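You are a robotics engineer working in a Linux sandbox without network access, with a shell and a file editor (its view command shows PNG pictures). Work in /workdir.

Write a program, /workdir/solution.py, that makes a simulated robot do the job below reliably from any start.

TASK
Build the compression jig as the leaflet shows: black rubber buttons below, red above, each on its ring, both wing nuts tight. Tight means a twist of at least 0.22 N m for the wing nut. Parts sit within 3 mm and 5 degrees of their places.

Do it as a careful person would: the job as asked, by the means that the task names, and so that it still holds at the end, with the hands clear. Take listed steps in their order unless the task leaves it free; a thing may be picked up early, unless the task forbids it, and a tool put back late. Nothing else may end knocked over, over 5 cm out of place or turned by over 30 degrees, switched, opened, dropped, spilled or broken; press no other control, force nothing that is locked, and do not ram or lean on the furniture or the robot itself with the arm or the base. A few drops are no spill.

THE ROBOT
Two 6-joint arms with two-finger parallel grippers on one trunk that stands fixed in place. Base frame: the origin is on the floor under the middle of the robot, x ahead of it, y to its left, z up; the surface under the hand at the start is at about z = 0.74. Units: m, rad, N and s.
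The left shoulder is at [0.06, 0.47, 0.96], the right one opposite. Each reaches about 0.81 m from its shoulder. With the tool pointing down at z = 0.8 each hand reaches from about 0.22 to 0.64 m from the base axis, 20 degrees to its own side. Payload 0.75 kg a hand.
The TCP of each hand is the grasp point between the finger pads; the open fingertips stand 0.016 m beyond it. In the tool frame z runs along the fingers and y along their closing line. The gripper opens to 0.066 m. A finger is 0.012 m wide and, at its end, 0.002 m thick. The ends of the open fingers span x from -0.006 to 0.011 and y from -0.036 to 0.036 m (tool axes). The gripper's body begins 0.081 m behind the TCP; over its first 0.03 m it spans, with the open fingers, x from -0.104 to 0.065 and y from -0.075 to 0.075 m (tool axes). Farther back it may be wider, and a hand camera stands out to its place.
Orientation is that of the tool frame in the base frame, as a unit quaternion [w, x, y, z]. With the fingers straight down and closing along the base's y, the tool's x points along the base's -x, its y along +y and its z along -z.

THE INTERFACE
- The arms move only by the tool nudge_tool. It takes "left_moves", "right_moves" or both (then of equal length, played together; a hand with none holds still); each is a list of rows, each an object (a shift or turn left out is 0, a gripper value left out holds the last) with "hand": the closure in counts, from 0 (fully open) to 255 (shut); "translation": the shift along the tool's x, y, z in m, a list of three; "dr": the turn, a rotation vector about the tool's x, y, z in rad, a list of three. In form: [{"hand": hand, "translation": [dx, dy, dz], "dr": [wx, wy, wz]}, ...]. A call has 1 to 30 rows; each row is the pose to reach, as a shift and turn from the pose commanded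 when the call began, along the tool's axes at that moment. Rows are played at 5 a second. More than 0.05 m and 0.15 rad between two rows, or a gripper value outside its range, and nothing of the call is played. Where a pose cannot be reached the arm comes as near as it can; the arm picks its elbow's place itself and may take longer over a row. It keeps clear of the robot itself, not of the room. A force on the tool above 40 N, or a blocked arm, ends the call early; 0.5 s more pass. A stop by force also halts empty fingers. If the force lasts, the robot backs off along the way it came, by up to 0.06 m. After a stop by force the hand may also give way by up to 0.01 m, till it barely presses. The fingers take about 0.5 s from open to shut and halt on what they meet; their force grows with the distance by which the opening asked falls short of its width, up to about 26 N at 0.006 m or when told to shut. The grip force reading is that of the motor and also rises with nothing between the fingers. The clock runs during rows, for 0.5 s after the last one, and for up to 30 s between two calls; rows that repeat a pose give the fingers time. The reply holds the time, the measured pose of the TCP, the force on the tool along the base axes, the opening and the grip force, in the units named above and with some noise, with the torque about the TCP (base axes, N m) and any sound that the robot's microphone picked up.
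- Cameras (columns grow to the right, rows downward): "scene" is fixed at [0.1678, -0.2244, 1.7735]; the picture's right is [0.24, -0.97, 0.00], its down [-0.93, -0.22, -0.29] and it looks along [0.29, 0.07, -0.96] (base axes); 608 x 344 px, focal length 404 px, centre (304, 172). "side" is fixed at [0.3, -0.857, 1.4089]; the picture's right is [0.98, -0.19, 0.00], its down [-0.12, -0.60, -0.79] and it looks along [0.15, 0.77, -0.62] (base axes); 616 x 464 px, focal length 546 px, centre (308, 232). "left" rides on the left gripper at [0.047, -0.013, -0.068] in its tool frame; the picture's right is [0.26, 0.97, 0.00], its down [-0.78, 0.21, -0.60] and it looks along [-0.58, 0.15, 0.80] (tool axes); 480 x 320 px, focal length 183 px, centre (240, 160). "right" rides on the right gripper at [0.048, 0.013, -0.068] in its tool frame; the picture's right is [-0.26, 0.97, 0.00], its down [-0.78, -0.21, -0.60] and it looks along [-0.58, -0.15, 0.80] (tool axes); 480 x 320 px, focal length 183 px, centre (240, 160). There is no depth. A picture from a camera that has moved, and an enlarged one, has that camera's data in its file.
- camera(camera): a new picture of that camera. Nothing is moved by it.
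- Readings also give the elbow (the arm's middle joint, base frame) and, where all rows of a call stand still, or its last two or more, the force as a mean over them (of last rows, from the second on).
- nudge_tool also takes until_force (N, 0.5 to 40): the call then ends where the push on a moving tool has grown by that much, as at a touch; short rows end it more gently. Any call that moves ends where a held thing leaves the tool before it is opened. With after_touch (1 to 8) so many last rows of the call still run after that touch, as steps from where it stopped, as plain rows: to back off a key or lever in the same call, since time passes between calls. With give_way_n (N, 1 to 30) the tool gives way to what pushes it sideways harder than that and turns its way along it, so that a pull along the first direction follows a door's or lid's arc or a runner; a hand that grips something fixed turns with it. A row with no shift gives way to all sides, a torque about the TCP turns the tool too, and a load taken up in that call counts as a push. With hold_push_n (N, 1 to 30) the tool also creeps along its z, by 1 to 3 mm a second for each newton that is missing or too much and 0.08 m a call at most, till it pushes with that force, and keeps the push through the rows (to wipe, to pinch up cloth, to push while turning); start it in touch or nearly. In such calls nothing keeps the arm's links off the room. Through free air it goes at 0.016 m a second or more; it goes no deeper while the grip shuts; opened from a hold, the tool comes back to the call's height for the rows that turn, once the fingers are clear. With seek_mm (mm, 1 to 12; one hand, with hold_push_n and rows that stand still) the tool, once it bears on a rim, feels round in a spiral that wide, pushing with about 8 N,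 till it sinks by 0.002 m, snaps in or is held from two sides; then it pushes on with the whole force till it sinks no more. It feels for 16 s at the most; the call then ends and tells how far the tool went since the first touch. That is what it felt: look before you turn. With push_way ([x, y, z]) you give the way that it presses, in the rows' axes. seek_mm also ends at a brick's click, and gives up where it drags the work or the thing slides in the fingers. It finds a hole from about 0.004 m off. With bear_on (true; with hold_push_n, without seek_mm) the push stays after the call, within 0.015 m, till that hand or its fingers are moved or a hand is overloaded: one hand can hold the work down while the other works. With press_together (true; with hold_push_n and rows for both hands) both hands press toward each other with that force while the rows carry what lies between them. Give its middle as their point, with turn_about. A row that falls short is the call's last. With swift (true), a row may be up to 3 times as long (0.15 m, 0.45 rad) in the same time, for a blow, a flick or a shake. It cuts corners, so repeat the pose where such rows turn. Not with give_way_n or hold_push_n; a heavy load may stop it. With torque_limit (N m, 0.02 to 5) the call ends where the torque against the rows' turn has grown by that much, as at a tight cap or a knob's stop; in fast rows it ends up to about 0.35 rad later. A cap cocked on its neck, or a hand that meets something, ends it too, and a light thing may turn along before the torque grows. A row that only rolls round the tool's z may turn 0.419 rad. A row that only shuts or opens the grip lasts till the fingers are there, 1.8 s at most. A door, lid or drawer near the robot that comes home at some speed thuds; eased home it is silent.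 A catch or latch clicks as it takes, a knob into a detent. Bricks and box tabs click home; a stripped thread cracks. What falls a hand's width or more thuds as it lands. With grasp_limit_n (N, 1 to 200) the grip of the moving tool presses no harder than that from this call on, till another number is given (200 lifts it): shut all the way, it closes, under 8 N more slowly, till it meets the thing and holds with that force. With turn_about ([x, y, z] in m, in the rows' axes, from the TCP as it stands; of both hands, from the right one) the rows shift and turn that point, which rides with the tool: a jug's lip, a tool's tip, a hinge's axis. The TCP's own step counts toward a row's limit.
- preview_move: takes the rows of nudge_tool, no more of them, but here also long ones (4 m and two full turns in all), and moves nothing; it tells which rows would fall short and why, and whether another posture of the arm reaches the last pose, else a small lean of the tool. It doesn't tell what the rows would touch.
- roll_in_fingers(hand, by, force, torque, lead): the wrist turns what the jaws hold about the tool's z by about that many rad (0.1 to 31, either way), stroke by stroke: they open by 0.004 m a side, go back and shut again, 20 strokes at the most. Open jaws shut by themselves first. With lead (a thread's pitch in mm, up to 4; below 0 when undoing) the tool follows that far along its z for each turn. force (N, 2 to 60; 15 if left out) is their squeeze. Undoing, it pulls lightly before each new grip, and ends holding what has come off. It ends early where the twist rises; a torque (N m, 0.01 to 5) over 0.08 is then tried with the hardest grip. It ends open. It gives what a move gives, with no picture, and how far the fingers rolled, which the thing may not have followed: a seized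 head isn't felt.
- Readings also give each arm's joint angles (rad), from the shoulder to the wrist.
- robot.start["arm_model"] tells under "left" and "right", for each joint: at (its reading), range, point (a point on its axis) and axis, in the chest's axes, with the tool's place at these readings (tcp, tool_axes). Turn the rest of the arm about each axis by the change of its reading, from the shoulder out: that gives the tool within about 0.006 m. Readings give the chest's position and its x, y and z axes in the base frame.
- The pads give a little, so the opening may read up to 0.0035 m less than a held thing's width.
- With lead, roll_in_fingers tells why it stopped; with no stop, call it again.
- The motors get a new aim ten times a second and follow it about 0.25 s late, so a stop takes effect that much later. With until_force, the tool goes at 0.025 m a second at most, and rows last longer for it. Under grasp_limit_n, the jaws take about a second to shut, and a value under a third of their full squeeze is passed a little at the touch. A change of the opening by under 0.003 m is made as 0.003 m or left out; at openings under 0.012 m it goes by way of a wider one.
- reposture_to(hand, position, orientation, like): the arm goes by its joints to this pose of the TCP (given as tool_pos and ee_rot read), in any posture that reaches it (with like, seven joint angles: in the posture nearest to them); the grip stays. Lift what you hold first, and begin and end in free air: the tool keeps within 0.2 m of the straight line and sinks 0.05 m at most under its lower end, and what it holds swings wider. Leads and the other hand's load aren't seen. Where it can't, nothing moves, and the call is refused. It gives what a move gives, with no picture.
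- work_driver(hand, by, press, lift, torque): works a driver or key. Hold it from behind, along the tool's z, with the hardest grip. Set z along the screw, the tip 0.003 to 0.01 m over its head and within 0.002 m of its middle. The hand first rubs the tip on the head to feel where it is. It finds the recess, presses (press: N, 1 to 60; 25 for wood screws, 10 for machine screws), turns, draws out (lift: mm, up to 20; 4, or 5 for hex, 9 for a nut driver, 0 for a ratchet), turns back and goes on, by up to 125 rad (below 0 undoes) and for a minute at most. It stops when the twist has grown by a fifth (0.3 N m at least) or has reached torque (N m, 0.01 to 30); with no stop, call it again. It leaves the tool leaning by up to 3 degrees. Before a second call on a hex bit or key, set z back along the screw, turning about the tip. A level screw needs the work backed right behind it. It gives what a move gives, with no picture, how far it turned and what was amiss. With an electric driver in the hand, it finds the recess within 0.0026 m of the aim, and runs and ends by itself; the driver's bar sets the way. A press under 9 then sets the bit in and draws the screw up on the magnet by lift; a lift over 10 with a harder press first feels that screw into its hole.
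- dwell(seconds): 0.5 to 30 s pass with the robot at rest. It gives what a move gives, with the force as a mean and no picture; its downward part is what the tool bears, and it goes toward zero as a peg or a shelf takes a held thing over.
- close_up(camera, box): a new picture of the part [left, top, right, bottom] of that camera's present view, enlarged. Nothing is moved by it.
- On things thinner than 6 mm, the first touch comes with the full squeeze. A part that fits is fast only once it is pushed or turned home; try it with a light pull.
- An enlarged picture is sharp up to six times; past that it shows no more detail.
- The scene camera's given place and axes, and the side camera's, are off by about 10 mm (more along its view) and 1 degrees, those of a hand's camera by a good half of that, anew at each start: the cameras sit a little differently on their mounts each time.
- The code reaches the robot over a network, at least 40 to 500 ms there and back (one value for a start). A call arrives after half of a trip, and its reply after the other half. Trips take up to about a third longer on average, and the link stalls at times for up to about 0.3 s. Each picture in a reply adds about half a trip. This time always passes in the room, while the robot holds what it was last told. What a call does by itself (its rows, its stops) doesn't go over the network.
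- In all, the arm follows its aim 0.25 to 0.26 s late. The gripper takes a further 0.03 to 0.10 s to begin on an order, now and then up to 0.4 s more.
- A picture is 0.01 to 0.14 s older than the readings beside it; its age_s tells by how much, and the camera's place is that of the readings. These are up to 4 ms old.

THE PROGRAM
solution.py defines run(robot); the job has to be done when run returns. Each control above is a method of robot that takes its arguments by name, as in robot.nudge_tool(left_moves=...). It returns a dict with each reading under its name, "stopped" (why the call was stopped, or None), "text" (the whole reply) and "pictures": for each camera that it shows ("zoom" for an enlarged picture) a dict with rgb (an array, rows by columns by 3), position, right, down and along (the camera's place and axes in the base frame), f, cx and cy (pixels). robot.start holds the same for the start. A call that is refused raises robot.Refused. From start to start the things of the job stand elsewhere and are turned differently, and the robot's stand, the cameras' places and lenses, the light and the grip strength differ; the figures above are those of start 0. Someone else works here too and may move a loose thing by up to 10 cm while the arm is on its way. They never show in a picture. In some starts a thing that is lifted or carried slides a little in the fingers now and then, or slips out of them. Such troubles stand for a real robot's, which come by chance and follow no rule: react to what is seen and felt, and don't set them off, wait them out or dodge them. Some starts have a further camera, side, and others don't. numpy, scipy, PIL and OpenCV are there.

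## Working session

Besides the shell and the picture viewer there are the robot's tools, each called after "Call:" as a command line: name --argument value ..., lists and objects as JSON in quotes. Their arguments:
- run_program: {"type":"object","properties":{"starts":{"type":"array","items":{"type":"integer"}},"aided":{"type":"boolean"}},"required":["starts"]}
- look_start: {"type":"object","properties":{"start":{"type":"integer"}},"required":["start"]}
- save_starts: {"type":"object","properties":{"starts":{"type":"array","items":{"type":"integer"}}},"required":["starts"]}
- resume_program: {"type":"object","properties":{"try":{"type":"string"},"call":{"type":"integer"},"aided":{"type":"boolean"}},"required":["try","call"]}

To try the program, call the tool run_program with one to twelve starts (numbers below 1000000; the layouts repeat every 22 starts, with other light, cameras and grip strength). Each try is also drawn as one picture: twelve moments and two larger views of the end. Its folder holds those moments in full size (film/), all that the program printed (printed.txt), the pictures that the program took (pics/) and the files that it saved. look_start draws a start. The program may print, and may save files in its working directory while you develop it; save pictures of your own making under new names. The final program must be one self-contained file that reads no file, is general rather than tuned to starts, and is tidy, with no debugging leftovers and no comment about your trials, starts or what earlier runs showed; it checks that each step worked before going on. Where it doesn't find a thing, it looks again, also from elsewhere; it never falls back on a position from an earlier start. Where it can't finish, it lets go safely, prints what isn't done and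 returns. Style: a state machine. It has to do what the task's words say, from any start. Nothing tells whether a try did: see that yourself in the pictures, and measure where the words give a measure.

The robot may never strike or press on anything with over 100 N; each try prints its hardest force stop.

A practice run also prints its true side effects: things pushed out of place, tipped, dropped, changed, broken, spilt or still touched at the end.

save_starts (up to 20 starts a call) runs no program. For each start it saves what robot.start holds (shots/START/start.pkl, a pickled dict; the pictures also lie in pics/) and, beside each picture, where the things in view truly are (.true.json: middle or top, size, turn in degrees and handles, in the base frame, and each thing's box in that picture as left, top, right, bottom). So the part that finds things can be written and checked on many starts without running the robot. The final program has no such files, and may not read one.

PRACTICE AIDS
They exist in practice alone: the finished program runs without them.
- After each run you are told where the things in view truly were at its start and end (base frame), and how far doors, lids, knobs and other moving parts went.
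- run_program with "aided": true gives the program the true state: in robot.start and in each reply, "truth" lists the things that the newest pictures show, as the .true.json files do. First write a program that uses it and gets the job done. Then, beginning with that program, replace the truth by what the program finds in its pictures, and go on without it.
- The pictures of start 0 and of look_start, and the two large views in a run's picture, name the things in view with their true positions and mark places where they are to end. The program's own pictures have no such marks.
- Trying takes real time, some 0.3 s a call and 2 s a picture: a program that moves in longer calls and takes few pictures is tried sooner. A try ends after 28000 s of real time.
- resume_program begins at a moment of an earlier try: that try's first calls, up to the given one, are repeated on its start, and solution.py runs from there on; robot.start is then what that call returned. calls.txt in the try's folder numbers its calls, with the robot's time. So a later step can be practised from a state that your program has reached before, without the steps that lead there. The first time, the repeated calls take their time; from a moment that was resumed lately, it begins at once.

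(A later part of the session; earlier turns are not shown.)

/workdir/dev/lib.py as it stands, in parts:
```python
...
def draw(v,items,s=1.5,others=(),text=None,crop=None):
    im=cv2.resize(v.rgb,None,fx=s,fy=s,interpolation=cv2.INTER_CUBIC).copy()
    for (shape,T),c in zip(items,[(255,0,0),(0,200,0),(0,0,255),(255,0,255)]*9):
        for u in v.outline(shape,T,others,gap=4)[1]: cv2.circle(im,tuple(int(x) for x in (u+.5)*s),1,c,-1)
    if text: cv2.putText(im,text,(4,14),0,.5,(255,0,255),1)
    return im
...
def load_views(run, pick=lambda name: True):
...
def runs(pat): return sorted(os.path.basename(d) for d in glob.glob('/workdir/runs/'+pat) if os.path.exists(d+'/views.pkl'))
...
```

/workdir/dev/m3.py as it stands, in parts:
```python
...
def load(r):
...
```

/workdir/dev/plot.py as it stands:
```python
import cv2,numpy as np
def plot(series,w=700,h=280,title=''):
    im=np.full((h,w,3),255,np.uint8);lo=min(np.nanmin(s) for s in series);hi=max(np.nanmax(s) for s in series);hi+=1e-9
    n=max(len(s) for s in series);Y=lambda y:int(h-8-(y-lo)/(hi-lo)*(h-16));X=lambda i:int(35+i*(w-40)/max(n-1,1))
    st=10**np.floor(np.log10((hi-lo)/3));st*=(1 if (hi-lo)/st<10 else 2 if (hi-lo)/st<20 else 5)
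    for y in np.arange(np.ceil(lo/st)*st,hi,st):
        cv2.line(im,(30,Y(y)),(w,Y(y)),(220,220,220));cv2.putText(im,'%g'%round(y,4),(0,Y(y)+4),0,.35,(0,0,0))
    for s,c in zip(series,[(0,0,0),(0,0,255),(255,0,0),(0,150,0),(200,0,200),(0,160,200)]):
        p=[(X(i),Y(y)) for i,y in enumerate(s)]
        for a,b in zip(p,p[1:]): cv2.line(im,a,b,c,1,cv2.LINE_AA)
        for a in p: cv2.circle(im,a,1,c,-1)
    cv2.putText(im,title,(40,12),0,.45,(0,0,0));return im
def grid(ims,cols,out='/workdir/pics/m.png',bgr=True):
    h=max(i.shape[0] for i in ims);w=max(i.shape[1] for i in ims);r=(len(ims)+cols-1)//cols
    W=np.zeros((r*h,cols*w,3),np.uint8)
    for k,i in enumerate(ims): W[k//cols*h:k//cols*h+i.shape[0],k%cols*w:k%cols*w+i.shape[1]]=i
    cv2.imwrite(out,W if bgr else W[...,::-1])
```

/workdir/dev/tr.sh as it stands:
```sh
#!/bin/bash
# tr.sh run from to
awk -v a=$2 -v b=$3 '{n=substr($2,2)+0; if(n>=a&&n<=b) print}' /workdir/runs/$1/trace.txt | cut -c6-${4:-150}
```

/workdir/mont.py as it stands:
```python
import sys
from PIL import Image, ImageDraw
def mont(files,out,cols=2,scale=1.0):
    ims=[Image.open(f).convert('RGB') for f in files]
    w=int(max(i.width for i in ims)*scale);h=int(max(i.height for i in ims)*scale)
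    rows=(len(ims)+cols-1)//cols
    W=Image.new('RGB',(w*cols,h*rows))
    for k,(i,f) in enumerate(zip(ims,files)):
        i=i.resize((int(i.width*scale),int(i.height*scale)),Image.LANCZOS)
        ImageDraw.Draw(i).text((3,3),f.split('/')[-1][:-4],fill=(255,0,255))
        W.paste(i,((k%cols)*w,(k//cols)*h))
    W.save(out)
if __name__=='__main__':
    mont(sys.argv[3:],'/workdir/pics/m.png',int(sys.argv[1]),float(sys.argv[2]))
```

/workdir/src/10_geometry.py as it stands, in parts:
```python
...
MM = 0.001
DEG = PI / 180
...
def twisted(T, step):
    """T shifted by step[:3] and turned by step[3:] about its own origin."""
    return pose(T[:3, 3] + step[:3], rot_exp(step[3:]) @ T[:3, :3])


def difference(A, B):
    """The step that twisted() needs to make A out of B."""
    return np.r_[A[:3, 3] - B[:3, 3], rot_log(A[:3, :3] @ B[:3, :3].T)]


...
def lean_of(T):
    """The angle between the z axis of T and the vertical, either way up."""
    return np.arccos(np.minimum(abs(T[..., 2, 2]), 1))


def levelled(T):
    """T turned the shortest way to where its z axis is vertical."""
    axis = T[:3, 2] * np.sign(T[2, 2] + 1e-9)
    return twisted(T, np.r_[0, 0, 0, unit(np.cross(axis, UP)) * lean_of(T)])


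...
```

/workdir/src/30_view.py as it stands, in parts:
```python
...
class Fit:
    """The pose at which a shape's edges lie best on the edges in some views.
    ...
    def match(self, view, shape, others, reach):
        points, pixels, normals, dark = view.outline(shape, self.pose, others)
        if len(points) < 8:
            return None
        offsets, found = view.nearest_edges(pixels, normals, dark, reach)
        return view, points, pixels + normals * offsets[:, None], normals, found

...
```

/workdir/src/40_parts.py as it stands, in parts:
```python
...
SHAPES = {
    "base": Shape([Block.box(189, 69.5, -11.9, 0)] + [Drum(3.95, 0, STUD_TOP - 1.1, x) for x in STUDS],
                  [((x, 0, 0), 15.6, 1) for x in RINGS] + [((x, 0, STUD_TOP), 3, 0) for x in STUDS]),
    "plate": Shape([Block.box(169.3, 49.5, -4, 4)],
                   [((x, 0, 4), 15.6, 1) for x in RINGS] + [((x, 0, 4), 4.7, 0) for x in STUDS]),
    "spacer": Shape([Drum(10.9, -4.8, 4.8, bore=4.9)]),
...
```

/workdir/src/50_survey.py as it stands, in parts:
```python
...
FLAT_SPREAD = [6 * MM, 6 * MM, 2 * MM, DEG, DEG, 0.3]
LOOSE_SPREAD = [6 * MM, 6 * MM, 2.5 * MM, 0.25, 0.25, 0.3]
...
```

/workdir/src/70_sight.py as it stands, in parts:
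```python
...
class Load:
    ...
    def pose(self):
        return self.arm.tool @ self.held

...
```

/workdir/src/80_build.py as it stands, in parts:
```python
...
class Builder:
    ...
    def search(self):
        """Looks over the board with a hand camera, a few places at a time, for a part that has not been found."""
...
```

View /workdir/pics/m.png

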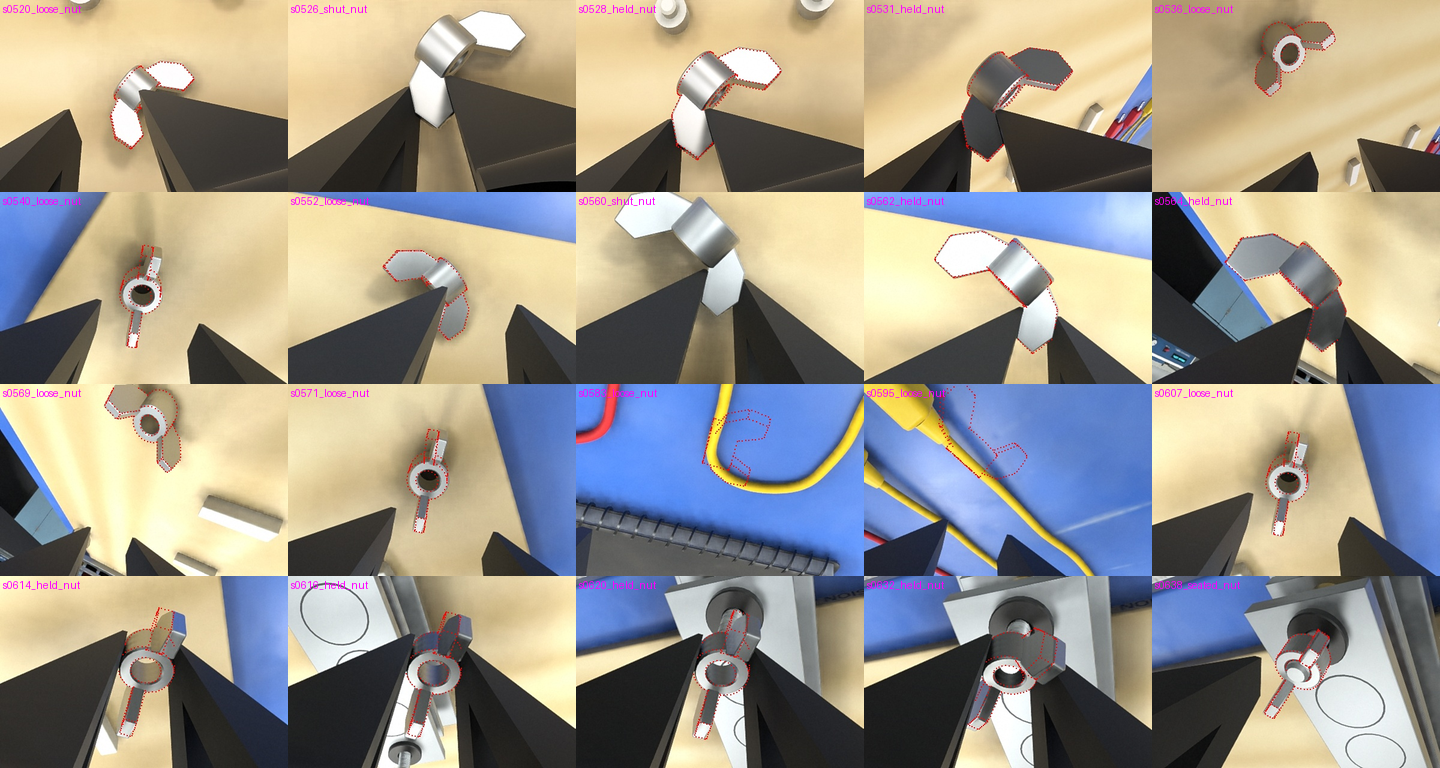

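```bash
cd /workdir && cat > /tmp/a.py <<'E'
exec(open('/workdir/dev/lib.py').read())
ims=[]
for run,calls in (('025_start4',(540,571,607,652)),('025_start5',(666,678)),('025_start8',(698,710,722))):
  for r in load_views(run,lambda n:n=='loose_nut'):
    if r.call not in calls: continue
    best=[]
    for dy in range(-12,13,4):
      for dx in (-1.5,0,1.5):
       for dyy in (-1.5,0,1.5):
        T=twisted(levelled(r.T),np.r_[dx*MM,dyy*MM,0,0,0,dy*DEG])
        f=Fit([(r.view,SHAPES['nut'],r.others)],T,LOOSE_SPREAD,reaches=(6,4,3,2)); best.append((f.trust,dy,dx,dyy,f))
    best.sort(key=lambda x:-x[0]); f=best[0][-1]
    print(run,r.call,[('%.2f'%b[0],)+b[1:4] for b in best[:4]],difference(f.pose,r.T)*[1e3,1e3,1e3,57,57,57],lean_of(f.pose)/DEG)
    ims.append(draw(r.view,[(SHAPES['nut'],f.pose)],1,r.others))
Image.fromarray(np.vstack([np.hstack((ims+[ims[0]*0]*3)[k:k+3]) for k in (0,3,6)])).save('/workdir/pics/m.png')
E
python /tmp/a.py
```

```text
025_start4 540 [('0.80', -8, 0, 1.5), ('0.80', -4, 0, 1.5), ('0.79', -4, 1.5, 0), ('0.76', -8, 1.5, 0)] [ 1.11  0.26 -1.63 -1.85  3.61 -6.27] 0.9934868920152404
025_start4 571 [('0.79', -8, 0, 1.5), ('0.76', -8, 0, 0), ('0.75', -4, 0, 1.5), ('0.75', 0, 0, 1.5)] [ 0.15  0.99 -0.19 -2.79  2.03 -6.34] 0.8427847963640175
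025_start4 607 [('0.79', -8, 0, 1.5), ('0.78', -8, 0, 0), ('0.78', -4, 0, 1.5), ('0.78', -4, 1.5, 0)] [ 0.78  0.62 -1.67 -3.32  2.22 -6.56] 0.7901943219025769
025_start4 652 [('0.79', 8, 0, 0), ('0.78', 4, 0, 0), ('0.76', 4, 0, -1.5), ('0.74', 0, 0, 0)] [-0.44  0.34  0.57 -0.31 -2.05  4.02] 1.0340888859850481
025_start5 666 [('0.39', 12, 1.5, 0), ('0.39', 8, 1.5, 0), ('0.38', 12, 1.5, 1.5), ('0.38', -4, 0, -1.5)] [  1.7    1.8   -1.39 -19.69 -49.14   6.56] 4.454428553260853
025_start5 678 [('0.22', 4, 1.5, -1.5), ('0.21', 8, 0, -1.5), ('0.21', 8, 1.5, -1.5), ('0.20', 8, -1.5, -1.5)] [ 1.02 -2.29  0.99 89.97  1.15 -1.5 ] 10.978495683309061
025_start8 698 [('0.87', -12, 0, 0), ('0.86', -8, 0, 0), ('0.86', -12, 1.5, 0), ('0.86', -4, 0, 0)] [-0.78  1.73  2.17  0.23  3.67 -5.6 ] 1.3196207076083926
025_start8 710 [('0.30', 12, 1.5, 0), ('0.29', 8, 1.5, -1.5), ('0.29', 8, 1.5, 0), ('0.29', 0, 1.5, -1.5)] [  0.92  -0.73  -0.14 -90.4   -8.38  13.96] 6.756808336936296
025_start8 722 [('0.33', -4, -1.5, 0), ('0.33', 0, -1.5, 0), ('0.33', 8, -1.5, 1.5), ('0.32', 12, -1.5, 1.5)] [-1.45  0.28 -1.75  1.53 62.93 -1.19] 7.381923969402223
```

View /workdir/pics/m.png

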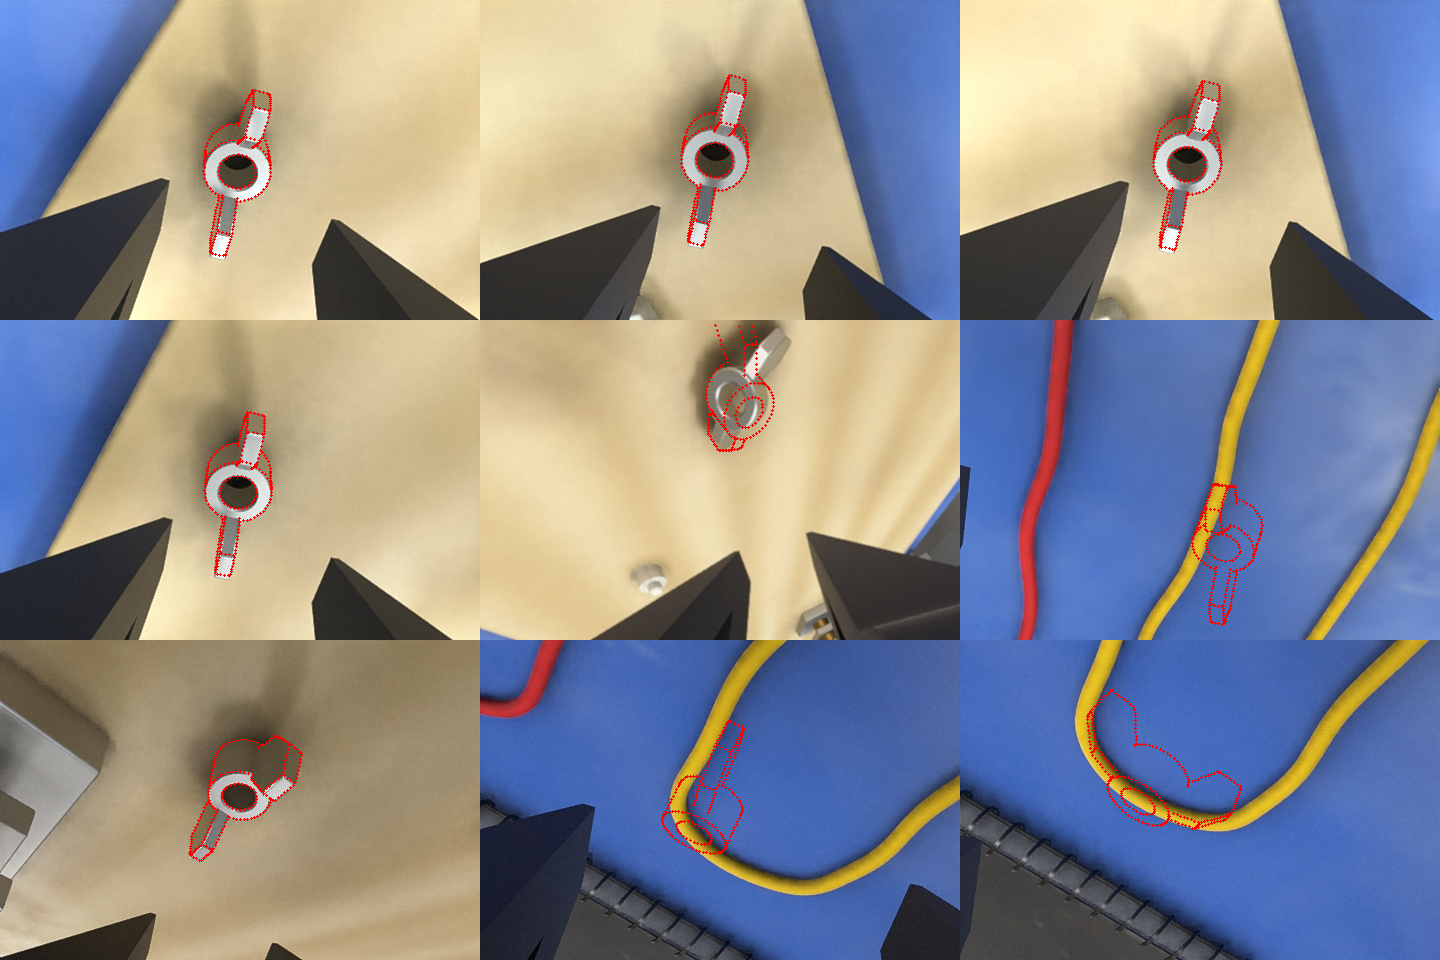

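```bash
cd /workdir && dev/tr.sh 025_start10 385 500 | grep -v -E "settled|RECOVER|SURVEY|CHOOSE|FETCH" | cut -c1-170; dev/tr.sh 025_start8 612 690 | grep -v -E "RECOVER|SURVEY|CHOOSE|FETCH" | cut -c1-170; python mont.py 6 0.55 $(ls runs/025_start10/s039*red.jpg runs/025_start10/s04[0-8]*red.jpg | head -12) $(ls runs/025_start8/s06[2-7]*held_nut.jpg | head -6)
```

```text
#387    held red trust0.86 H[6.9 0.8 9.9] pitch37 w27.1 err[-5.1 -3.7  2.4] tilt1/23 inbase[37.  -0.8 29.7]
#393    held red trust0.82 H[7.4 1.1 8. ] pitch43 w27.1 err[-4.4 -3.6  4.6] tilt7/24 inbase[34.9  0.2 29. ]
#397    held red trust0.79 H[7.  0.7 9.7] pitch36 w27.1 err[-5.3 -4.2  2.1] tilt7/17 inbase[37.6 -0.9 26.5]
#404    held red trust0.82 H[7.  0.8 9.7] pitch36 w27.1 err[-4.7 -3.6  2.9] tilt0/23 inbase[35.7 -1.2 27.2]
#406 INSPECT
#408    base base trust0.95 [373.3 -53.5 765. ] err[-7.7 -4.5] yaw-0.0
#409    seated red trust0.92 off[-0.4  0.7  0. ] err[-7.7 -4.6  0.3] tilt1/0
#410    seated red trust0.92 off[-0.4  1.4 -0. ] err[-7.3 -3.7  0.5] tilt1/0
#411    seated red trust0.93 off[-1.4 -1.2  0. ] err[-7.5 -3.7  0.7] tilt1/0
#413 !! SETBACK the red is not where it was
#413    loose red trust0.45 [340.  -44.6 790.3] err[-7.  -1.6 -0.7] tilt1/0
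#423    survey 6 [('red', [606.0, 292.0, 755.0], 85), ('nut', [546.0, -217.0, 760.0], 86), ('nut', [356.0, -237.0, 761.0], 89)] base [373.1 -48.3
#425    loose red trust0.77 [606.6 291.4 740.5] notruth
#425 !! SETBACK no way is found to pick up the red
#435    survey 6 [('red', [607.0, 332.0, 755.0], 83), ('nut', [356.0, -237.0, 761.0], 90), ('nut', [546.0, -217.0, 760.0], 85)] base [373.1 -48.1
#437    loose red trust0.61 [605.8 332.4 742.6] notruth
#437    take red left grip 0 lean35 q [0.  1.  1.1 0.7 1.1 1.3]
#444    shut w29.3 miss [ 1.1 -1.3  3.3]
#446    held red trust0.76 H[-3.7  2.4 24.4] pitch-56 w29.3 notruth
#446 SET_DOWN
#446     lean-30 q [ 1.   0.7  1.7  0.2  0.3 -0.2]
#448    held red trust0.71 H[-2.4  1.  21.7] pitch-55 w29.3 notruth inbase[ 12.9 -67.   12. ]
#453 !! SETBACK the red is not where it was
#453    loose red trust0.36 [362.5  29.9 765.6] notruth
#463    survey 6 [('red', [664.0, 251.0, 755.0], 82), ('nut', [546.0, -217.0, 760.0], 84), ('nut', [356.0, -237.0, 761.0], 90)] base [373.1 -48.2
#465    loose red trust0.71 [657.3 249.9 748.5] notruth
#465    take red left grip 0 lean-20 q [ 0.4  1.1  0.8 -0.2  0.9  0.5]
#474    shut w0.0 miss [2.6 0.7 3.5]
#474 !! SETBACK the fingers have missed the red
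#484    survey 6 [('red', [667.0, 259.0, 755.0], 82), ('nut', [546.0, -217.0, 760.0], 85), ('nut', [356.0, -237.0, 761.0], 90)] base [373.1 -48.2
#486    loose red trust0.61 [656.8 259.1 749.1] notruth
#486 !! SETBACK no way is found to pick up the red
#496    survey 6 [('red', [667.0, 259.0, 755.0], 82), ('nut', [356.0, -237.0, 761.0], 90), ('nut', [546.0, -217.0, 760.0], 85)] base [373.1 -48.2
#498    loose red trust0.56 [655.1 259.6 750.8] notruth
#498 !! SETBACK no way is found to pick up the red
#613    settled [-0.3  1.2  0.5  0.   0.1  0.1]
#615    shut w15.2 miss [0.2 1.2 0.5]
#617    held nut trust0.87 H[ 0.7 -0.1  6.6] pitch-1 w15.2 err[-2.1 -0.2  3.2] tilt1/1
#617 SEAT
#617     lean0 q [ 1.   0.9  0.9 -0.   1.3 -0.3]
#619    held nut trust0.86 H[ 1.  -0.2  6.1] pitch-1 w15.2 err[-2.2 -0.4  2.8] tilt2/1
#620    base base trust0.81 [380.4 -70.9 763.7] err[-0.6  0.1] yaw0.7
#623    held nut trust0.86 H[ 0.9 -0.2  6.2] pitch-1 w15.2 err[-2.   0.2  1.7] tilt1/1 inbase[71.4 -0.3 71.8]
#624    settled [-0.4 -0.3  2.1 -0.1  0.4 -0.2]
#633    held nut trust0.86 H[ 0.8 -0.1  5.9] pitch-4 w15.2 err[-1.4  0.5  2.6] tilt2/1 inbase[70.9 -0.8 75.7]
#635    settled [ 0.   0.3  1.7  0.2  0.2 -0.1]
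#642 !! SETBACK the nut does not go onto the stud
#652    survey 0 [] base [379.4 -69.5  91.8]
#652 SEAT
#652     lean0 q [1.  0.9 0.9 0.  1.3 0.7]
#655    held nut trust0.88 H[ 0.3 -0.1  5.5] pitch-9 w15.2 err[-1.8 -0.1  2.1] tilt9/8
#656    base base trust0.84 [380.8 -71.3 762.9] err[-0.2 -0.3] yaw1.1
#659    held nut trust0.88 H[ 0.6 -0.2  5. ] pitch-9 w15.2 err[-2.1 -0.3  2. ] tilt0/1 inbase[70.1 -0.6 70.9]
#663    settled [-0.1 -0.2 -0.7 -0.3  0.5 -0. ]
#669    held nut trust0.82 H[ 0.3 -0.3  2.3] pitch-25 w15.2 err[-3.2 -0.2  2.8] tilt15/14 inbase[70.3  1.9 63.1]
#671    held nut trust0.87 H[ 0.2 -0.3  2.6] pitch-25 w15.2 err[-3.2  0.6  2.7] tilt0/1 inbase[72.1 -1.6 71.6]
#672    settled [-0.4 -0.3  1.2 -0.7  1.   0. ]
#679    held nut trust0.70 H[-1.  -0.5  1.2] pitch-47 w14.3 err[-4.  -0.2  2.5] tilt22/20 inbase[70.1  3.  64.1]
#679 !! SETBACK the nut does not go onto the stud
#689    survey 0 [] base [379.5 -69.6  91.9]
#689 SET_DOWN
#689     lean-35 q [ 0.8  0.7  1.6  0.7  0.2 -0.9]
```

View /workdir/pics/m.png

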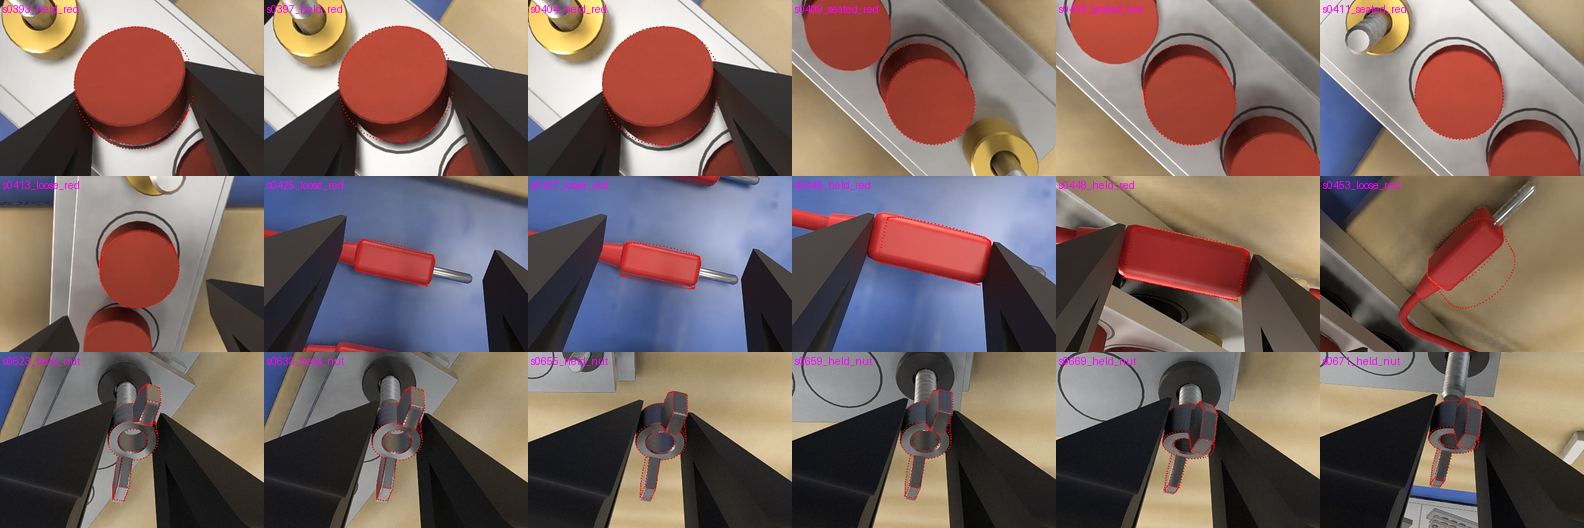

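```bash
cd /workdir && cat > dev/seatstat.py <<'E'
import sys,re,glob
for d in sorted(glob.glob('/workdir/runs/'+sys.argv[1])):
    o=[];cur=None
    for l in open(d+'/trace.txt'):
        m=re.match(r'\s*(\d+) #(\d+)\s+(.*)',l)
        if not m: continue
        c,x=int(m[2]),m[3]; w=x.split()
        if w[0]=='take': side=w[2][0].upper()
        if w[0]=='SEAT': cur=[]; c0=c
        if cur is not None and w[0]=='held' and 'inbase' in x:
            p=[float(v) for v in re.search(r'inbase\[(.*?)\]',x)[1].split()]; cur.append((w[1],p,c))
        if cur and w[0] in('INSPECT','!!'):
            k=cur[-1][0]
            if k not in('red','black'):
                on=[e for e in cur if e[1][2]<63 and abs(abs(e[1][0])-(0 if k=='plate' else 70))<6] or cur[-1:]; p=on[0][1]
                o.append('%s%s(%.1f,%.1f)%d%s'%(k[:2],side,abs(p[0])-(0 if k=='plate' else 70),p[1],on[0][2]-c0,'!' if w[0]=='!!' else ''))
            cur=None
    print(d.split('/')[-1],' '.join(o))
E
python dev/seatstat.py '025*'; cat > /tmp/a.py <<'E'
exec(open('/workdir/dev/lib.py').read())
for r in load_views('025_start10',lambda n:n=='loose_red'):
    if r.call==413:
        f=Fit([(r.view,SHAPES['red'],r.others)],r.T,FLAT_SPREAD,reaches=(4,3,2)); print(f.trust,f.count,f.support,[ (T[:3,3]*1e3).round(1) for s,T in r.others])
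        f=Fit([(r.view,SHAPES['red'],())],r.T,FLAT_SPREAD,reaches=(4,3,2)); print(f.trust,f.count,f.support,f.pose[:3,3]*1e3)
        Image.fromarray(draw(r.view,[(SHAPES['red'],r.T)]+r.others,2,r.others)).save('/workdir/pics/m.png')
E
python /tmp/a.py
```

```text
025_start0 spL(-1.0,-0.5)12 spL(1.3,-1.7)10 plL(1.0,0.9)12 spL(-0.1,0.2)12 spL(0.2,-1.6)8 plL(0.2,0.2)10 waR(-0.1,-0.1)8 waR(-0.2,-0.6)26 nuR(0.1,-0.8)11 nuR(0.1,-0.0)12
025_start1 spR(0.6,-0.8)12 spL(0.6,0.2)11 plL(0.9,0.0)12 spL(1.8,0.6)13 spL(-1.7,0.7)10 plL(0.2,-0.2)10 waR(-0.6,-0.1)10 waR(-0.3,-0.2)11 nuR(-0.5,-0.3)10 nuR(0.8,0.4)11
025_start10 spR(-0.4,-0.2)10 spL(-0.4,-0.1)10 plL(0.3,0.6)10 spL(1.8,0.6)12 spL(-0.5,0.3)12
025_start11 spR(0.9,-1.2)12 spL(-0.3,-0.6)13 plL(0.9,-1.2)9 spL(0.6,1.0)10 spL(0.3,-0.3)12 plL(0.0,0.9)14 waR(-2.0,0.1)14 waR(-0.2,-0.0)14 nuR(-1.2,0.1)12 nuR(0.2,0.7)10
025_start4 spL(-1.5,-1.1)14 spL(1.3,-0.2)13 plL(0.7,-0.7)8 spL(-1.2,-1.4)12 spL(1.1,0.4)12 plL(1.2,0.5)13 waR(0.7,-1.6)14 waR(0.3,0.1)8 nuL(0.0,-0.5)18
025_start5 spL(0.1,0.6)13 spR(-0.2,-0.1)11 plL(0.7,-1.6)18 spL(0.6,0.8)11 spL(0.2,-1.6)8 plL(0.7,0.5)14 waR(-2.2,0.2)18 waR(0.1,-0.3)13 nuR(0.9,0.2)12 nuR(-0.2,-0.8)15
025_start6 spR(0.1,-0.6)8 spL(-0.5,-0.6)8 plL(0.3,-0.6)9 spR(0.2,-1.2)8 spL(0.4,0.6)13 plL(0.4,-0.7)10 waR(0.1,-0.1)11 waR(-1.1,0.2)9 nuR(0.5,-0.5)12 nuR(1.4,2.7)14
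025_start8 spR(-0.2,0.0)8 spL(-0.1,0.2)12 plL(0.9,0.4)14 spL(0.9,0.4)13 spL(0.4,-0.9)10 plL(0.4,-0.1)11 waR(0.3,0.2)11 waR(0.1,0.1)9 nuR(0.3,0.8)9 nuL(0.9,-0.8)16! nuL(0.1,3.0)27! nuL(0.3,0.2)12
0.8249799948696266 109 0.8703917377064868 [array([373.3, -53.5, 764. ]), array([442.4, -64.4, 768.8]), array([304.2, -42.5, 768.8]), array([408.9, -59.1, 770. ]), array([373.3, -53.5, 770. ]), array([337.8, -47.8, 770. ]), array([373.3, -53.5, 780.5]), array([442.4, -64.4, 789.3]), array([304.2, -42.5, 789.3]), array([408.9, -59.1, 790.5]), array([373.3, -53.5, 790.5]), array([ 356.4, -237.4,  760.6])]
0.7651365602196016 149 0.7959474284163641 [339.61 -44.61 791.36]
```

View /workdir/pics/m.png

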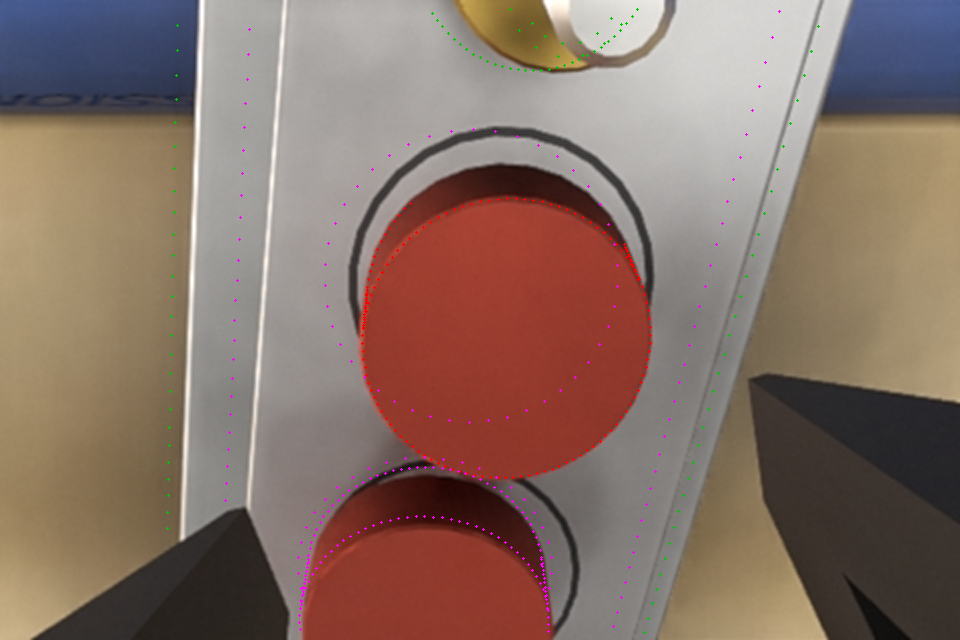

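```bash
cd /workdir && awk '($1>=621&&$1<=643)||($1>=662&&$1<=679)||($1>=746&&$1<=756)' runs/025_start8/full.txt | sed -E 's/ T \[[^]]*\]//' | cut -c1-150; dev/tr.sh 025_start8 744 757 | cut -c1-150
```

```text
621 978.5 l 7 p [381.0, -6.7, 855.0] F [7.7, -11.3, -0.3] w 15.2 q [0.998, 0.881, 0.0, 0.859, -0.059, 1.354, -0.258] 
622 980.1 l 5 p [380.0, -4.9, 849.7] F [3.2, -4.9, -2.2] w 15.2 q [0.998, 0.883, 0.0, 0.874, -0.059, 1.346, -0.267] 
624 981.7 l 4 p [379.3, -6.4, 850.0] F [5.1, -8.6, -0.5] w 15.2 q [0.998, 0.881, 0.0, 0.874, -0.052, 1.34, -0.267] 
625 984.1 l 9 p [380.7, -7.6, 845.4] F [-5.0, 7.5, 0.7] w 15.2 q [0.998, 0.892, 0.0, 0.873, -0.056, 1.328, -0.267] 
626 987.3 l 12 p [381.4, -7.8, 845.2] F [2.6, -3.2, 4.0] w 15.2 q [0.998, 0.885, 0.0, 0.887, -0.059, 1.311, -0.265] 
627 991.0 l 15 p [381.9, -7.4, 845.2] F [0.6, 0.4, 2.3] w 15.2 q [0.997, 0.885, 0.0, 0.885, -0.059, 1.312, -0.264] 
628 994.6 l 14 p [381.4, -6.1, 845.4] F [-9.4, 14.0, 0.0] w 15.2 q [0.997, 0.883, 0.0, 0.89, -0.058, 1.316, -0.264] 
629 998.0 l 14 p [382.6, -7.5, 845.3] F [1.9, -4.0, 1.7] w 15.2 q [0.997, 0.885, 0.0, 0.888, -0.059, 1.309, -0.26] 
630 1001.7 l 15 p [382.8, -7.0, 845.2] F [6.6, -11.4, 5.9] w 15.2 q [0.997, 0.885, 0.0, 0.888, -0.059, 1.311, -0.26] 
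631 1005.1 l 14 p [382.4, -7.2, 845.3] F [0.7, -1.3, 1.5] w 15.2 q [0.997, 0.88, 0.0, 0.897, -0.061, 1.302, -0.262] 
632 1006.8 l 5 p [380.4, -5.3, 853.4] F [0.2, -0.8, -0.2] w 15.2 q [0.997, 0.869, 0.0, 0.888, -0.058, 1.33, -0.262] 
634 1008.5 l 4 p [379.9, -6.5, 850.5] F [4.0, -8.1, -0.6] w 15.2 q [0.998, 0.841, 0.0, 0.951, -0.054, 1.26, -0.267] 
635 1009.9 l 4 p [379.3, -5.6, 849.4] F [0.4, -0.2, -1.1] w 15.2 q [0.998, 0.846, 0.0, 0.946, -0.054, 1.271, -0.264] 
636 1012.3 l 9 p [381.0, -7.8, 845.2] F [1.6, -4.8, 3.4] w 15.2 q [0.997, 0.855, 0.0, 0.942, -0.054, 1.253, -0.26] 
637 1015.3 l 12 p [381.0, -8.1, 844.5] F [6.9, -11.6, 5.2] w 15.2 q [0.998, 0.85, 0.0, 0.958, -0.056, 1.237, -0.262] 
638 1019.0 l 15 p [381.0, -8.1, 844.6] F [2.3, -4.2, 2.9] w 15.2 q [0.998, 0.846, 0.0, 0.965, -0.056, 1.23, -0.262] 
639 1022.5 l 14 p [381.5, -8.2, 844.6] F [1.8, -2.0, 3.3] w 15.2 q [0.997, 0.848, 0.0, 0.96, -0.058, 1.234, -0.265] 
640 1025.9 l 14 p [381.0, -7.1, 844.6] F [-1.9, 4.2, 1.3] w 15.2 q [0.998, 0.84, 0.0, 0.976, -0.059, 1.222, -0.264] 
641 1029.4 l 14 p [380.9, -6.9, 844.5] F [2.0, -3.7, 4.2] w 15.2 q [0.997, 0.846, 0.0, 0.962, -0.056, 1.237, -0.265] 
642 1032.8 l 14 p [382.3, -7.8, 844.6] F [1.9, -4.4, 1.8] w 15.2 q [0.995, 0.846, 0.0, 0.963, -0.056, 1.23, -0.269] 
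643 1034.6 l 6 p [381.7, -6.8, 868.8] F [-0.8, 1.6, -1.9] w 15.2 q [0.997, 0.82, 0.0, 0.932, -0.056, 1.29, -0.278] 
662 1067.6 l 4 p [378.7, -7.0, 845.9] F [7.8, -13.0, -2.0] w 15.2 q [1.038, 0.819, 0.0, 1.021, -0.175, 1.187, 0.86] 
663 1069.2 l 4 p [378.2, -6.5, 846.5] F [2.8, -4.0, -0.8] w 15.2 q [1.038, 0.819, 0.0, 1.018, -0.173, 1.192, 0.86] 
664 1071.4 l 8 p [379.4, -8.0, 845.4] F [-7.7, 11.8, 1.3] w 15.2 q [1.038, 0.822, 0.0, 1.016, -0.175, 1.183, 0.864] 
665 1074.6 l 13 p [380.3, -8.0, 843.6] F [4.4, -8.6, 4.1] w 15.2 q [1.04, 0.822, 0.0, 1.025, -0.188, 1.173, 0.871] 
666 1078.2 l 15 p [380.3, -7.6, 843.6] F [-3.0, 5.8, 1.7] w 15.2 q [1.04, 0.822, 0.0, 1.025, -0.187, 1.173, 0.876] 
667 1081.6 l 14 p [379.7, -7.1, 842.9] F [-3.1, 2.1, 5.0] w 15.2 q [1.038, 0.82, 0.0, 1.03, -0.185, 1.171, 0.876] 
668 1084.8 l 13 p [378.8, -7.1, 837.3] F [6.1, -11.9, 1.6] w 15.2 q [1.042, 0.833, 0.0, 1.025, -0.187, 1.173, 0.873] 
670 1087.1 l 7 p [376.6, -6.2, 847.9] F [-1.0, 3.9, -0.5] w 15.2 q [1.098, 0.682, 0.0, 1.33, -0.445, 0.848, 1.103] 
672 1088.8 l 4 p [374.8, -8.5, 847.5] F [-0.3, -0.3, -0.8] w 15.2 q [1.098, 0.682, 0.0, 1.328, -0.429, 0.841, 1.094] 
673 1091.2 l 9 p [376.5, -10.7, 844.9] F [-5.5, 11.1, 3.7] w 15.2 q [1.098, 0.693, 0.0, 1.325, -0.438, 0.829, 1.103] 
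674 1094.5 l 13 p [377.8, -12.7, 844.8] F [2.4, -5.3, 3.3] w 15.2 q [1.105, 0.698, 0.0, 1.323, -0.476, 0.824, 1.134] 
675 1098.3 l 16 p [377.4, -12.1, 844.8] F [-2.9, 6.8, 1.9] w 15.2 q [1.103, 0.696, 0.0, 1.326, -0.468, 0.824, 1.126] 
676 1101.9 l 15 p [377.3, -9.9, 842.8] F [-3.2, 8.1, 1.2] w 14.6 q [1.101, 0.696, 0.0, 1.33, -0.468, 0.826, 1.131] 
677 1105.1 l 13 p [377.4, -10.0, 841.8] F [-1.1, 2.3, 1.3] w 14.3 q [1.101, 0.698, 0.0, 1.33, -0.469, 0.826, 1.126] 
678 1108.5 l 14 p [375.0, -8.9, 838.1] F [-3.7, 9.0, -0.5] w 14.3 q [1.105, 0.702, 0.0, 1.333, -0.466, 0.827, 1.127] 
746 1223.2 l 5 p [380.2, -2.8, 851.8] F [1.7, -3.4, -0.9] w 15.2 q [0.99, 0.878, 0.0, 0.874, -0.042, 1.354, -0.272] 
748 1225.0 l 4 p [378.3, -4.4, 851.8] F [-1.9, 1.5, -1.8] w 15.2 q [0.99, 0.878, 0.0, 0.876, -0.03, 1.351, -0.278] 
749 1226.4 l 4 p [378.6, -3.0, 851.1] F [-2.3, 3.5, -1.8] w 15.2 q [0.99, 0.878, 0.0, 0.878, -0.033, 1.353, -0.276] 
750 1227.8 l 4 p [379.6, -4.5, 850.4] F [7.5, -11.7, 0.7] w 15.2 q [0.99, 0.878, 0.0, 0.881, -0.033, 1.342, -0.272] 
751 1229.2 l 4 p [377.9, -1.5, 848.0] F [-3.8, 4.8, -2.2] w 15.2 q [0.99, 0.878, 0.0, 0.888, -0.035, 1.347, -0.278] 
752 1231.4 l 8 p [379.2, -4.2, 839.9] F [2.4, -4.4, -0.5] w 15.2 q [0.99, 0.894, 0.0, 0.887, -0.033, 1.328, -0.272] 
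754 1233.5 l 6 p [378.5, -4.2, 833.2] F [-0.1, 1.1, -0.1] w 15.2 q [0.997, 0.878, 0.0, 0.939, -0.049, 1.269, -0.262] 
755 1234.7 l 3 p [378.1, -2.9, 833.3] F [-2.7, 4.3, -1.7] w 28.2 q [0.997, 0.878, 0.0, 0.939, -0.052, 1.274, -0.262] 
756 1236.7 l 7 p [377.2, -1.4, 868.3] F [-6.0, 9.1, -2.8] w 28.2 q [0.997, 0.841, 0.0, 0.892, -0.054, 1.367, -0.262] 
#744    base base trust0.83 [380.4 -71.3 764.4] err[-0.6 -0.3] yaw0.8
#747    held nut trust0.85 H[-1.  -0.2  7.5] pitch-1 w15.2 err[-2.3  0.2  2.7] tilt1/1 inbase[71.4 -1.1 72.5]
#751    settled [-1.4  2.6 -1.4  0.6  1.  -0.1]
#753    held nut trust0.86 H[-0.8 -0.2  7.3] pitch-2 w15.2 err[-1.5  0.   2. ] tilt2/2 inbase[70.3  0.2 60.8]
#756 INSPECT
```

```bash
cd /workdir && cat > /tmp/a.py <<'E'
exec(open('/workdir/dev/lib.py').read())
np.set_printoptions(precision=1)
M=pickle.load(open('/workdir/runs/025_start8/moves.pkl','rb'))
for m in M:
    if m['call'] in (621,622,624,625,634,635,636,748,749,750,751,752):
        print(m['call'],'want',(m['goal']-m['start'])*1e3,'got',(m['read']-m['start'])*1e3,'fric',m['slack'][:,2]*1e3,'aim0-start',(m['aim0']-m['start'])*1e3)
# small moves: overshoot per joint
for run in runs('025*'):
  M=pickle.load(open(f'/workdir/runs/{run}/moves.pkl','rb'))
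  for side in ('left','right'):
    S=[m for m in M if m['side']==side and m['n']==1 and m['known']]
    w=np.array([m['goal']-m['start'] for m in S])*1e3; g=np.array([m['read']-m['start'] for m in S])*1e3
    o=[]
    for j in (1,3,4,5):
        k=(abs(w[:,j])>1)&(abs(w[:,j])<25); e=(g-w)[k,j]*np.sign(w[k,j]); o.append('j%d %+.1f sd%.1f (f%.1f)'%(j,np.median(e),e.std(),S[-1]['slack'][j,2]*1e3))
    print(run,side[0],len(S),'  '.join(o))
E
python /tmp/a.py
```

```text
621 want [ -66.6  133.  -104.4  -18.3  -51.7  -66.1] got [ -68.3  132.7 -104.2  -17.8  -57.1  -64.1] fric [ 4.9 14.4  6.7  2.3  3.   5.9] aim0-start [ -1.7 -29.3  -5.4  -2.4  -2.8  -1.1]
622 want [ 1.7  4.7  8.4 -0.5 -7.4 -1.7] got [-0.4  1.7 14.4  0.5 -8.4 -8.8] fric [ 4.8 14.4  6.7  2.3  2.8  6. ] aim0-start [ -0.1 -30.6  -6.2  -0.3   3.7  -2.4]
624 want [ 0.   0.   0.   4.9 -4.7  3.9] got [ 0.  -1.1  0.9  7.  -5.2  0.2] fric [ 4.8 14.5  6.2  2.3  2.8  6. ] aim0-start [  1.1 -27.8 -12.1  -1.    1.6   5.8]
625 want [  0.   23.1   0.   -2.1 -13.8   3.9] got [  0.2   9.4  -1.8  -3.9 -12.1   0.8] fric [ 4.8 14.5  6.2  2.2  2.7  6. ] aim0-start [ -1.1 -28.7  -9.1  -2.    1.5   2.5]
634 want [  1.1 -24.6  67.    2.4 -72.9  -0.2] got [  0.7 -27.2  62.9   2.5 -70.6  -5.2] fric [ 4.8 14.5  6.5  2.2  3.   6. ] aim0-start [  1.6 -19.4 -16.6  -2.4   5.5   0.3]
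635 want [0.  4.7 0.  1.1 1.8 4.3] got [-0.1  4.6 -5.6  0.5 10.2  3.3] fric [ 4.8 14.3  6.7  2.2  3.1  6. ] aim0-start [ -0.7 -26.7  -6.3  -0.5  -0.3   3.8]
636 want [  0.   22.6   0.    0.9 -14.6   0.9] got [ -0.7   9.3  -2.7   0.4 -16.4   4.1] fric [ 4.8 14.3  6.7  2.2  3.1  6. ] aim0-start [ -1.  -28.3  -3.7   0.1  -7.   -0.2]
748 want [ 0.   0.   0.   8.1 -2.7 -4. ] got [ 0.2 -0.8  1.5 12.1 -3.1 -6.3] fric [ 5.1 13.9  6.7  2.   4.3  5.7] aim0-start [  2.5 -26.1  -6.1  -0.   -4.3   1.7]
749 want [ 0.   0.   0.  -4.5 -1.   2.5] got [-0.5  0.   2.2 -3.4  1.8  1.1] fric [ 5.1 13.9  6.7  1.8  4.3  5.6] aim0-start [ -0.8 -25.6  -9.2  -3.8   0.4   3.5]
750 want [ 0.   0.   0.   0.1 -5.5  0.7] got [  0.    0.1   2.4  -0.4 -11.3   4.4] fric [ 5.1 13.9  6.7  1.8  4.3  5.7] aim0-start [ -0.2 -26.5  -9.8  -2.3  -2.7   3.3]
751 want [ 0.   0.   0.   0.4  2.7 -3.6] got [ 0.   0.1  8.  -1.3  6.4 -5.8] fric [ 5.1 13.9  6.7  1.8  4.1  5.7] aim0-start [ -0.7 -26.5 -10.   -0.9   5.9  -1.4]
752 want [  0.   17.1   0.    1.9 -24.1   2. ] got [  0.   15.6  -2.2   1.8 -20.1   6.1] fric [ 5.1 13.9  6.7  1.8  3.9  5.6] aim0-start [ -0.6 -26.5 -15.6   0.2  -2.3   4.4]
025_start0 l 46 j1 +0.2 sd3.7 (f14.9)  j3 -1.5 sd2.8 (f1.9)  j4 -0.9 sd3.6 (f3.4)  j5 -1.3 sd3.3 (f4.4)
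025_start0 r 197 j1 -0.9 sd3.6 (f13.9)  j3 -0.4 sd2.4 (f0.5)  j4 -0.5 sd4.4 (f0.8)  j5 -0.3 sd3.1 (f5.1)
025_start1 l 83 j1 +0.1 sd3.5 (f14.7)  j3 -1.2 sd2.9 (f0.9)  j4 +0.5 sd5.3 (f1.5)  j5 -1.1 sd3.7 (f6.2)
025_start1 r 151 j1 -1.5 sd2.5 (f14.6)  j3 +0.0 sd2.8 (f2.3)  j4 -0.3 sd3.8 (f2.4)  j5 +0.1 sd3.4 (f3.5)
025_start10 l 47 j1 -2.0 sd3.0 (f14.6)  j3 -1.1 sd5.7 (f-1.4)  j4 -0.9 sd5.7 (f1.5)  j5 -1.4 sd4.8 (f-0.6)
025_start10 r 70 j1 -1.4 sd2.9 (f13.9)  j3 -1.2 sd2.3 (f3.3)  j4 +0.7 sd4.3 (f3.1)  j5 -1.3 sd3.5 (f4.3)
025_start11 l 47 j1 -3.1 sd6.0 (f15.8)  j3 -1.8 sd3.3 (f1.2)  j4 -0.9 sd5.7 (f3.1)  j5 -0.5 sd3.7 (f4.7)
025_start11 r 182 j1 -1.5 sd3.0 (f14.8)  j3 +0.1 sd3.0 (f2.0)  j4 +0.5 sd5.1 (f1.5)  j5 +0.4 sd3.4 (f4.5)
025_start4 l 77 j1 -1.9 sd3.5 (f14.3)  j3 -1.1 sd3.5 (f1.3)  j4 -1.8 sd5.6 (f3.2)  j5 -1.3 sd3.2 (f3.4)
025_start4 r 66 j1 +0.7 sd2.6 (f14.5)  j3 -0.6 sd2.7 (f1.5)  j4 -3.3 sd5.9 (f1.5)  j5 -0.6 sd2.8 (f4.2)
025_start5 l 39 j1 -0.1 sd4.1 (f17.3)  j3 -0.6 sd2.8 (f0.4)  j4 +1.3 sd3.1 (f2.5)  j5 +0.8 sd3.5 (f5.6)
025_start5 r 522 j1 -1.3 sd2.2 (f14.2)  j3 -0.8 sd2.6 (f3.0)  j4 -1.6 sd3.8 (f0.6)  j5 +0.1 sd3.1 (f4.6)
025_start6 l 71 j1 -1.4 sd2.7 (f15.9)  j3 -0.4 sd2.3 (f1.8)  j4 +0.1 sd3.8 (f2.3)  j5 -0.1 sd3.2 (f4.4)
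025_start6 r 149 j1 -1.3 sd2.6 (f13.8)  j3 -1.1 sd2.2 (f1.4)  j4 -1.5 sd4.4 (f-0.5)  j5 -1.1 sd2.7 (f4.8)
025_start8 l 220 j1 -1.2 sd3.7 (f12.4)  j3 -0.0 sd2.5 (f1.7)  j4 +0.4 sd5.2 (f-0.5)  j5 +0.8 sd3.1 (f6.4)
025_start8 r 337 j1 -1.3 sd2.6 (f14.9)  j3 +0.0 sd2.2 (f0.8)  j4 -1.5 sd4.6 (f-1.8)  j5 -0.3 sd3.0 (f4.6)
```

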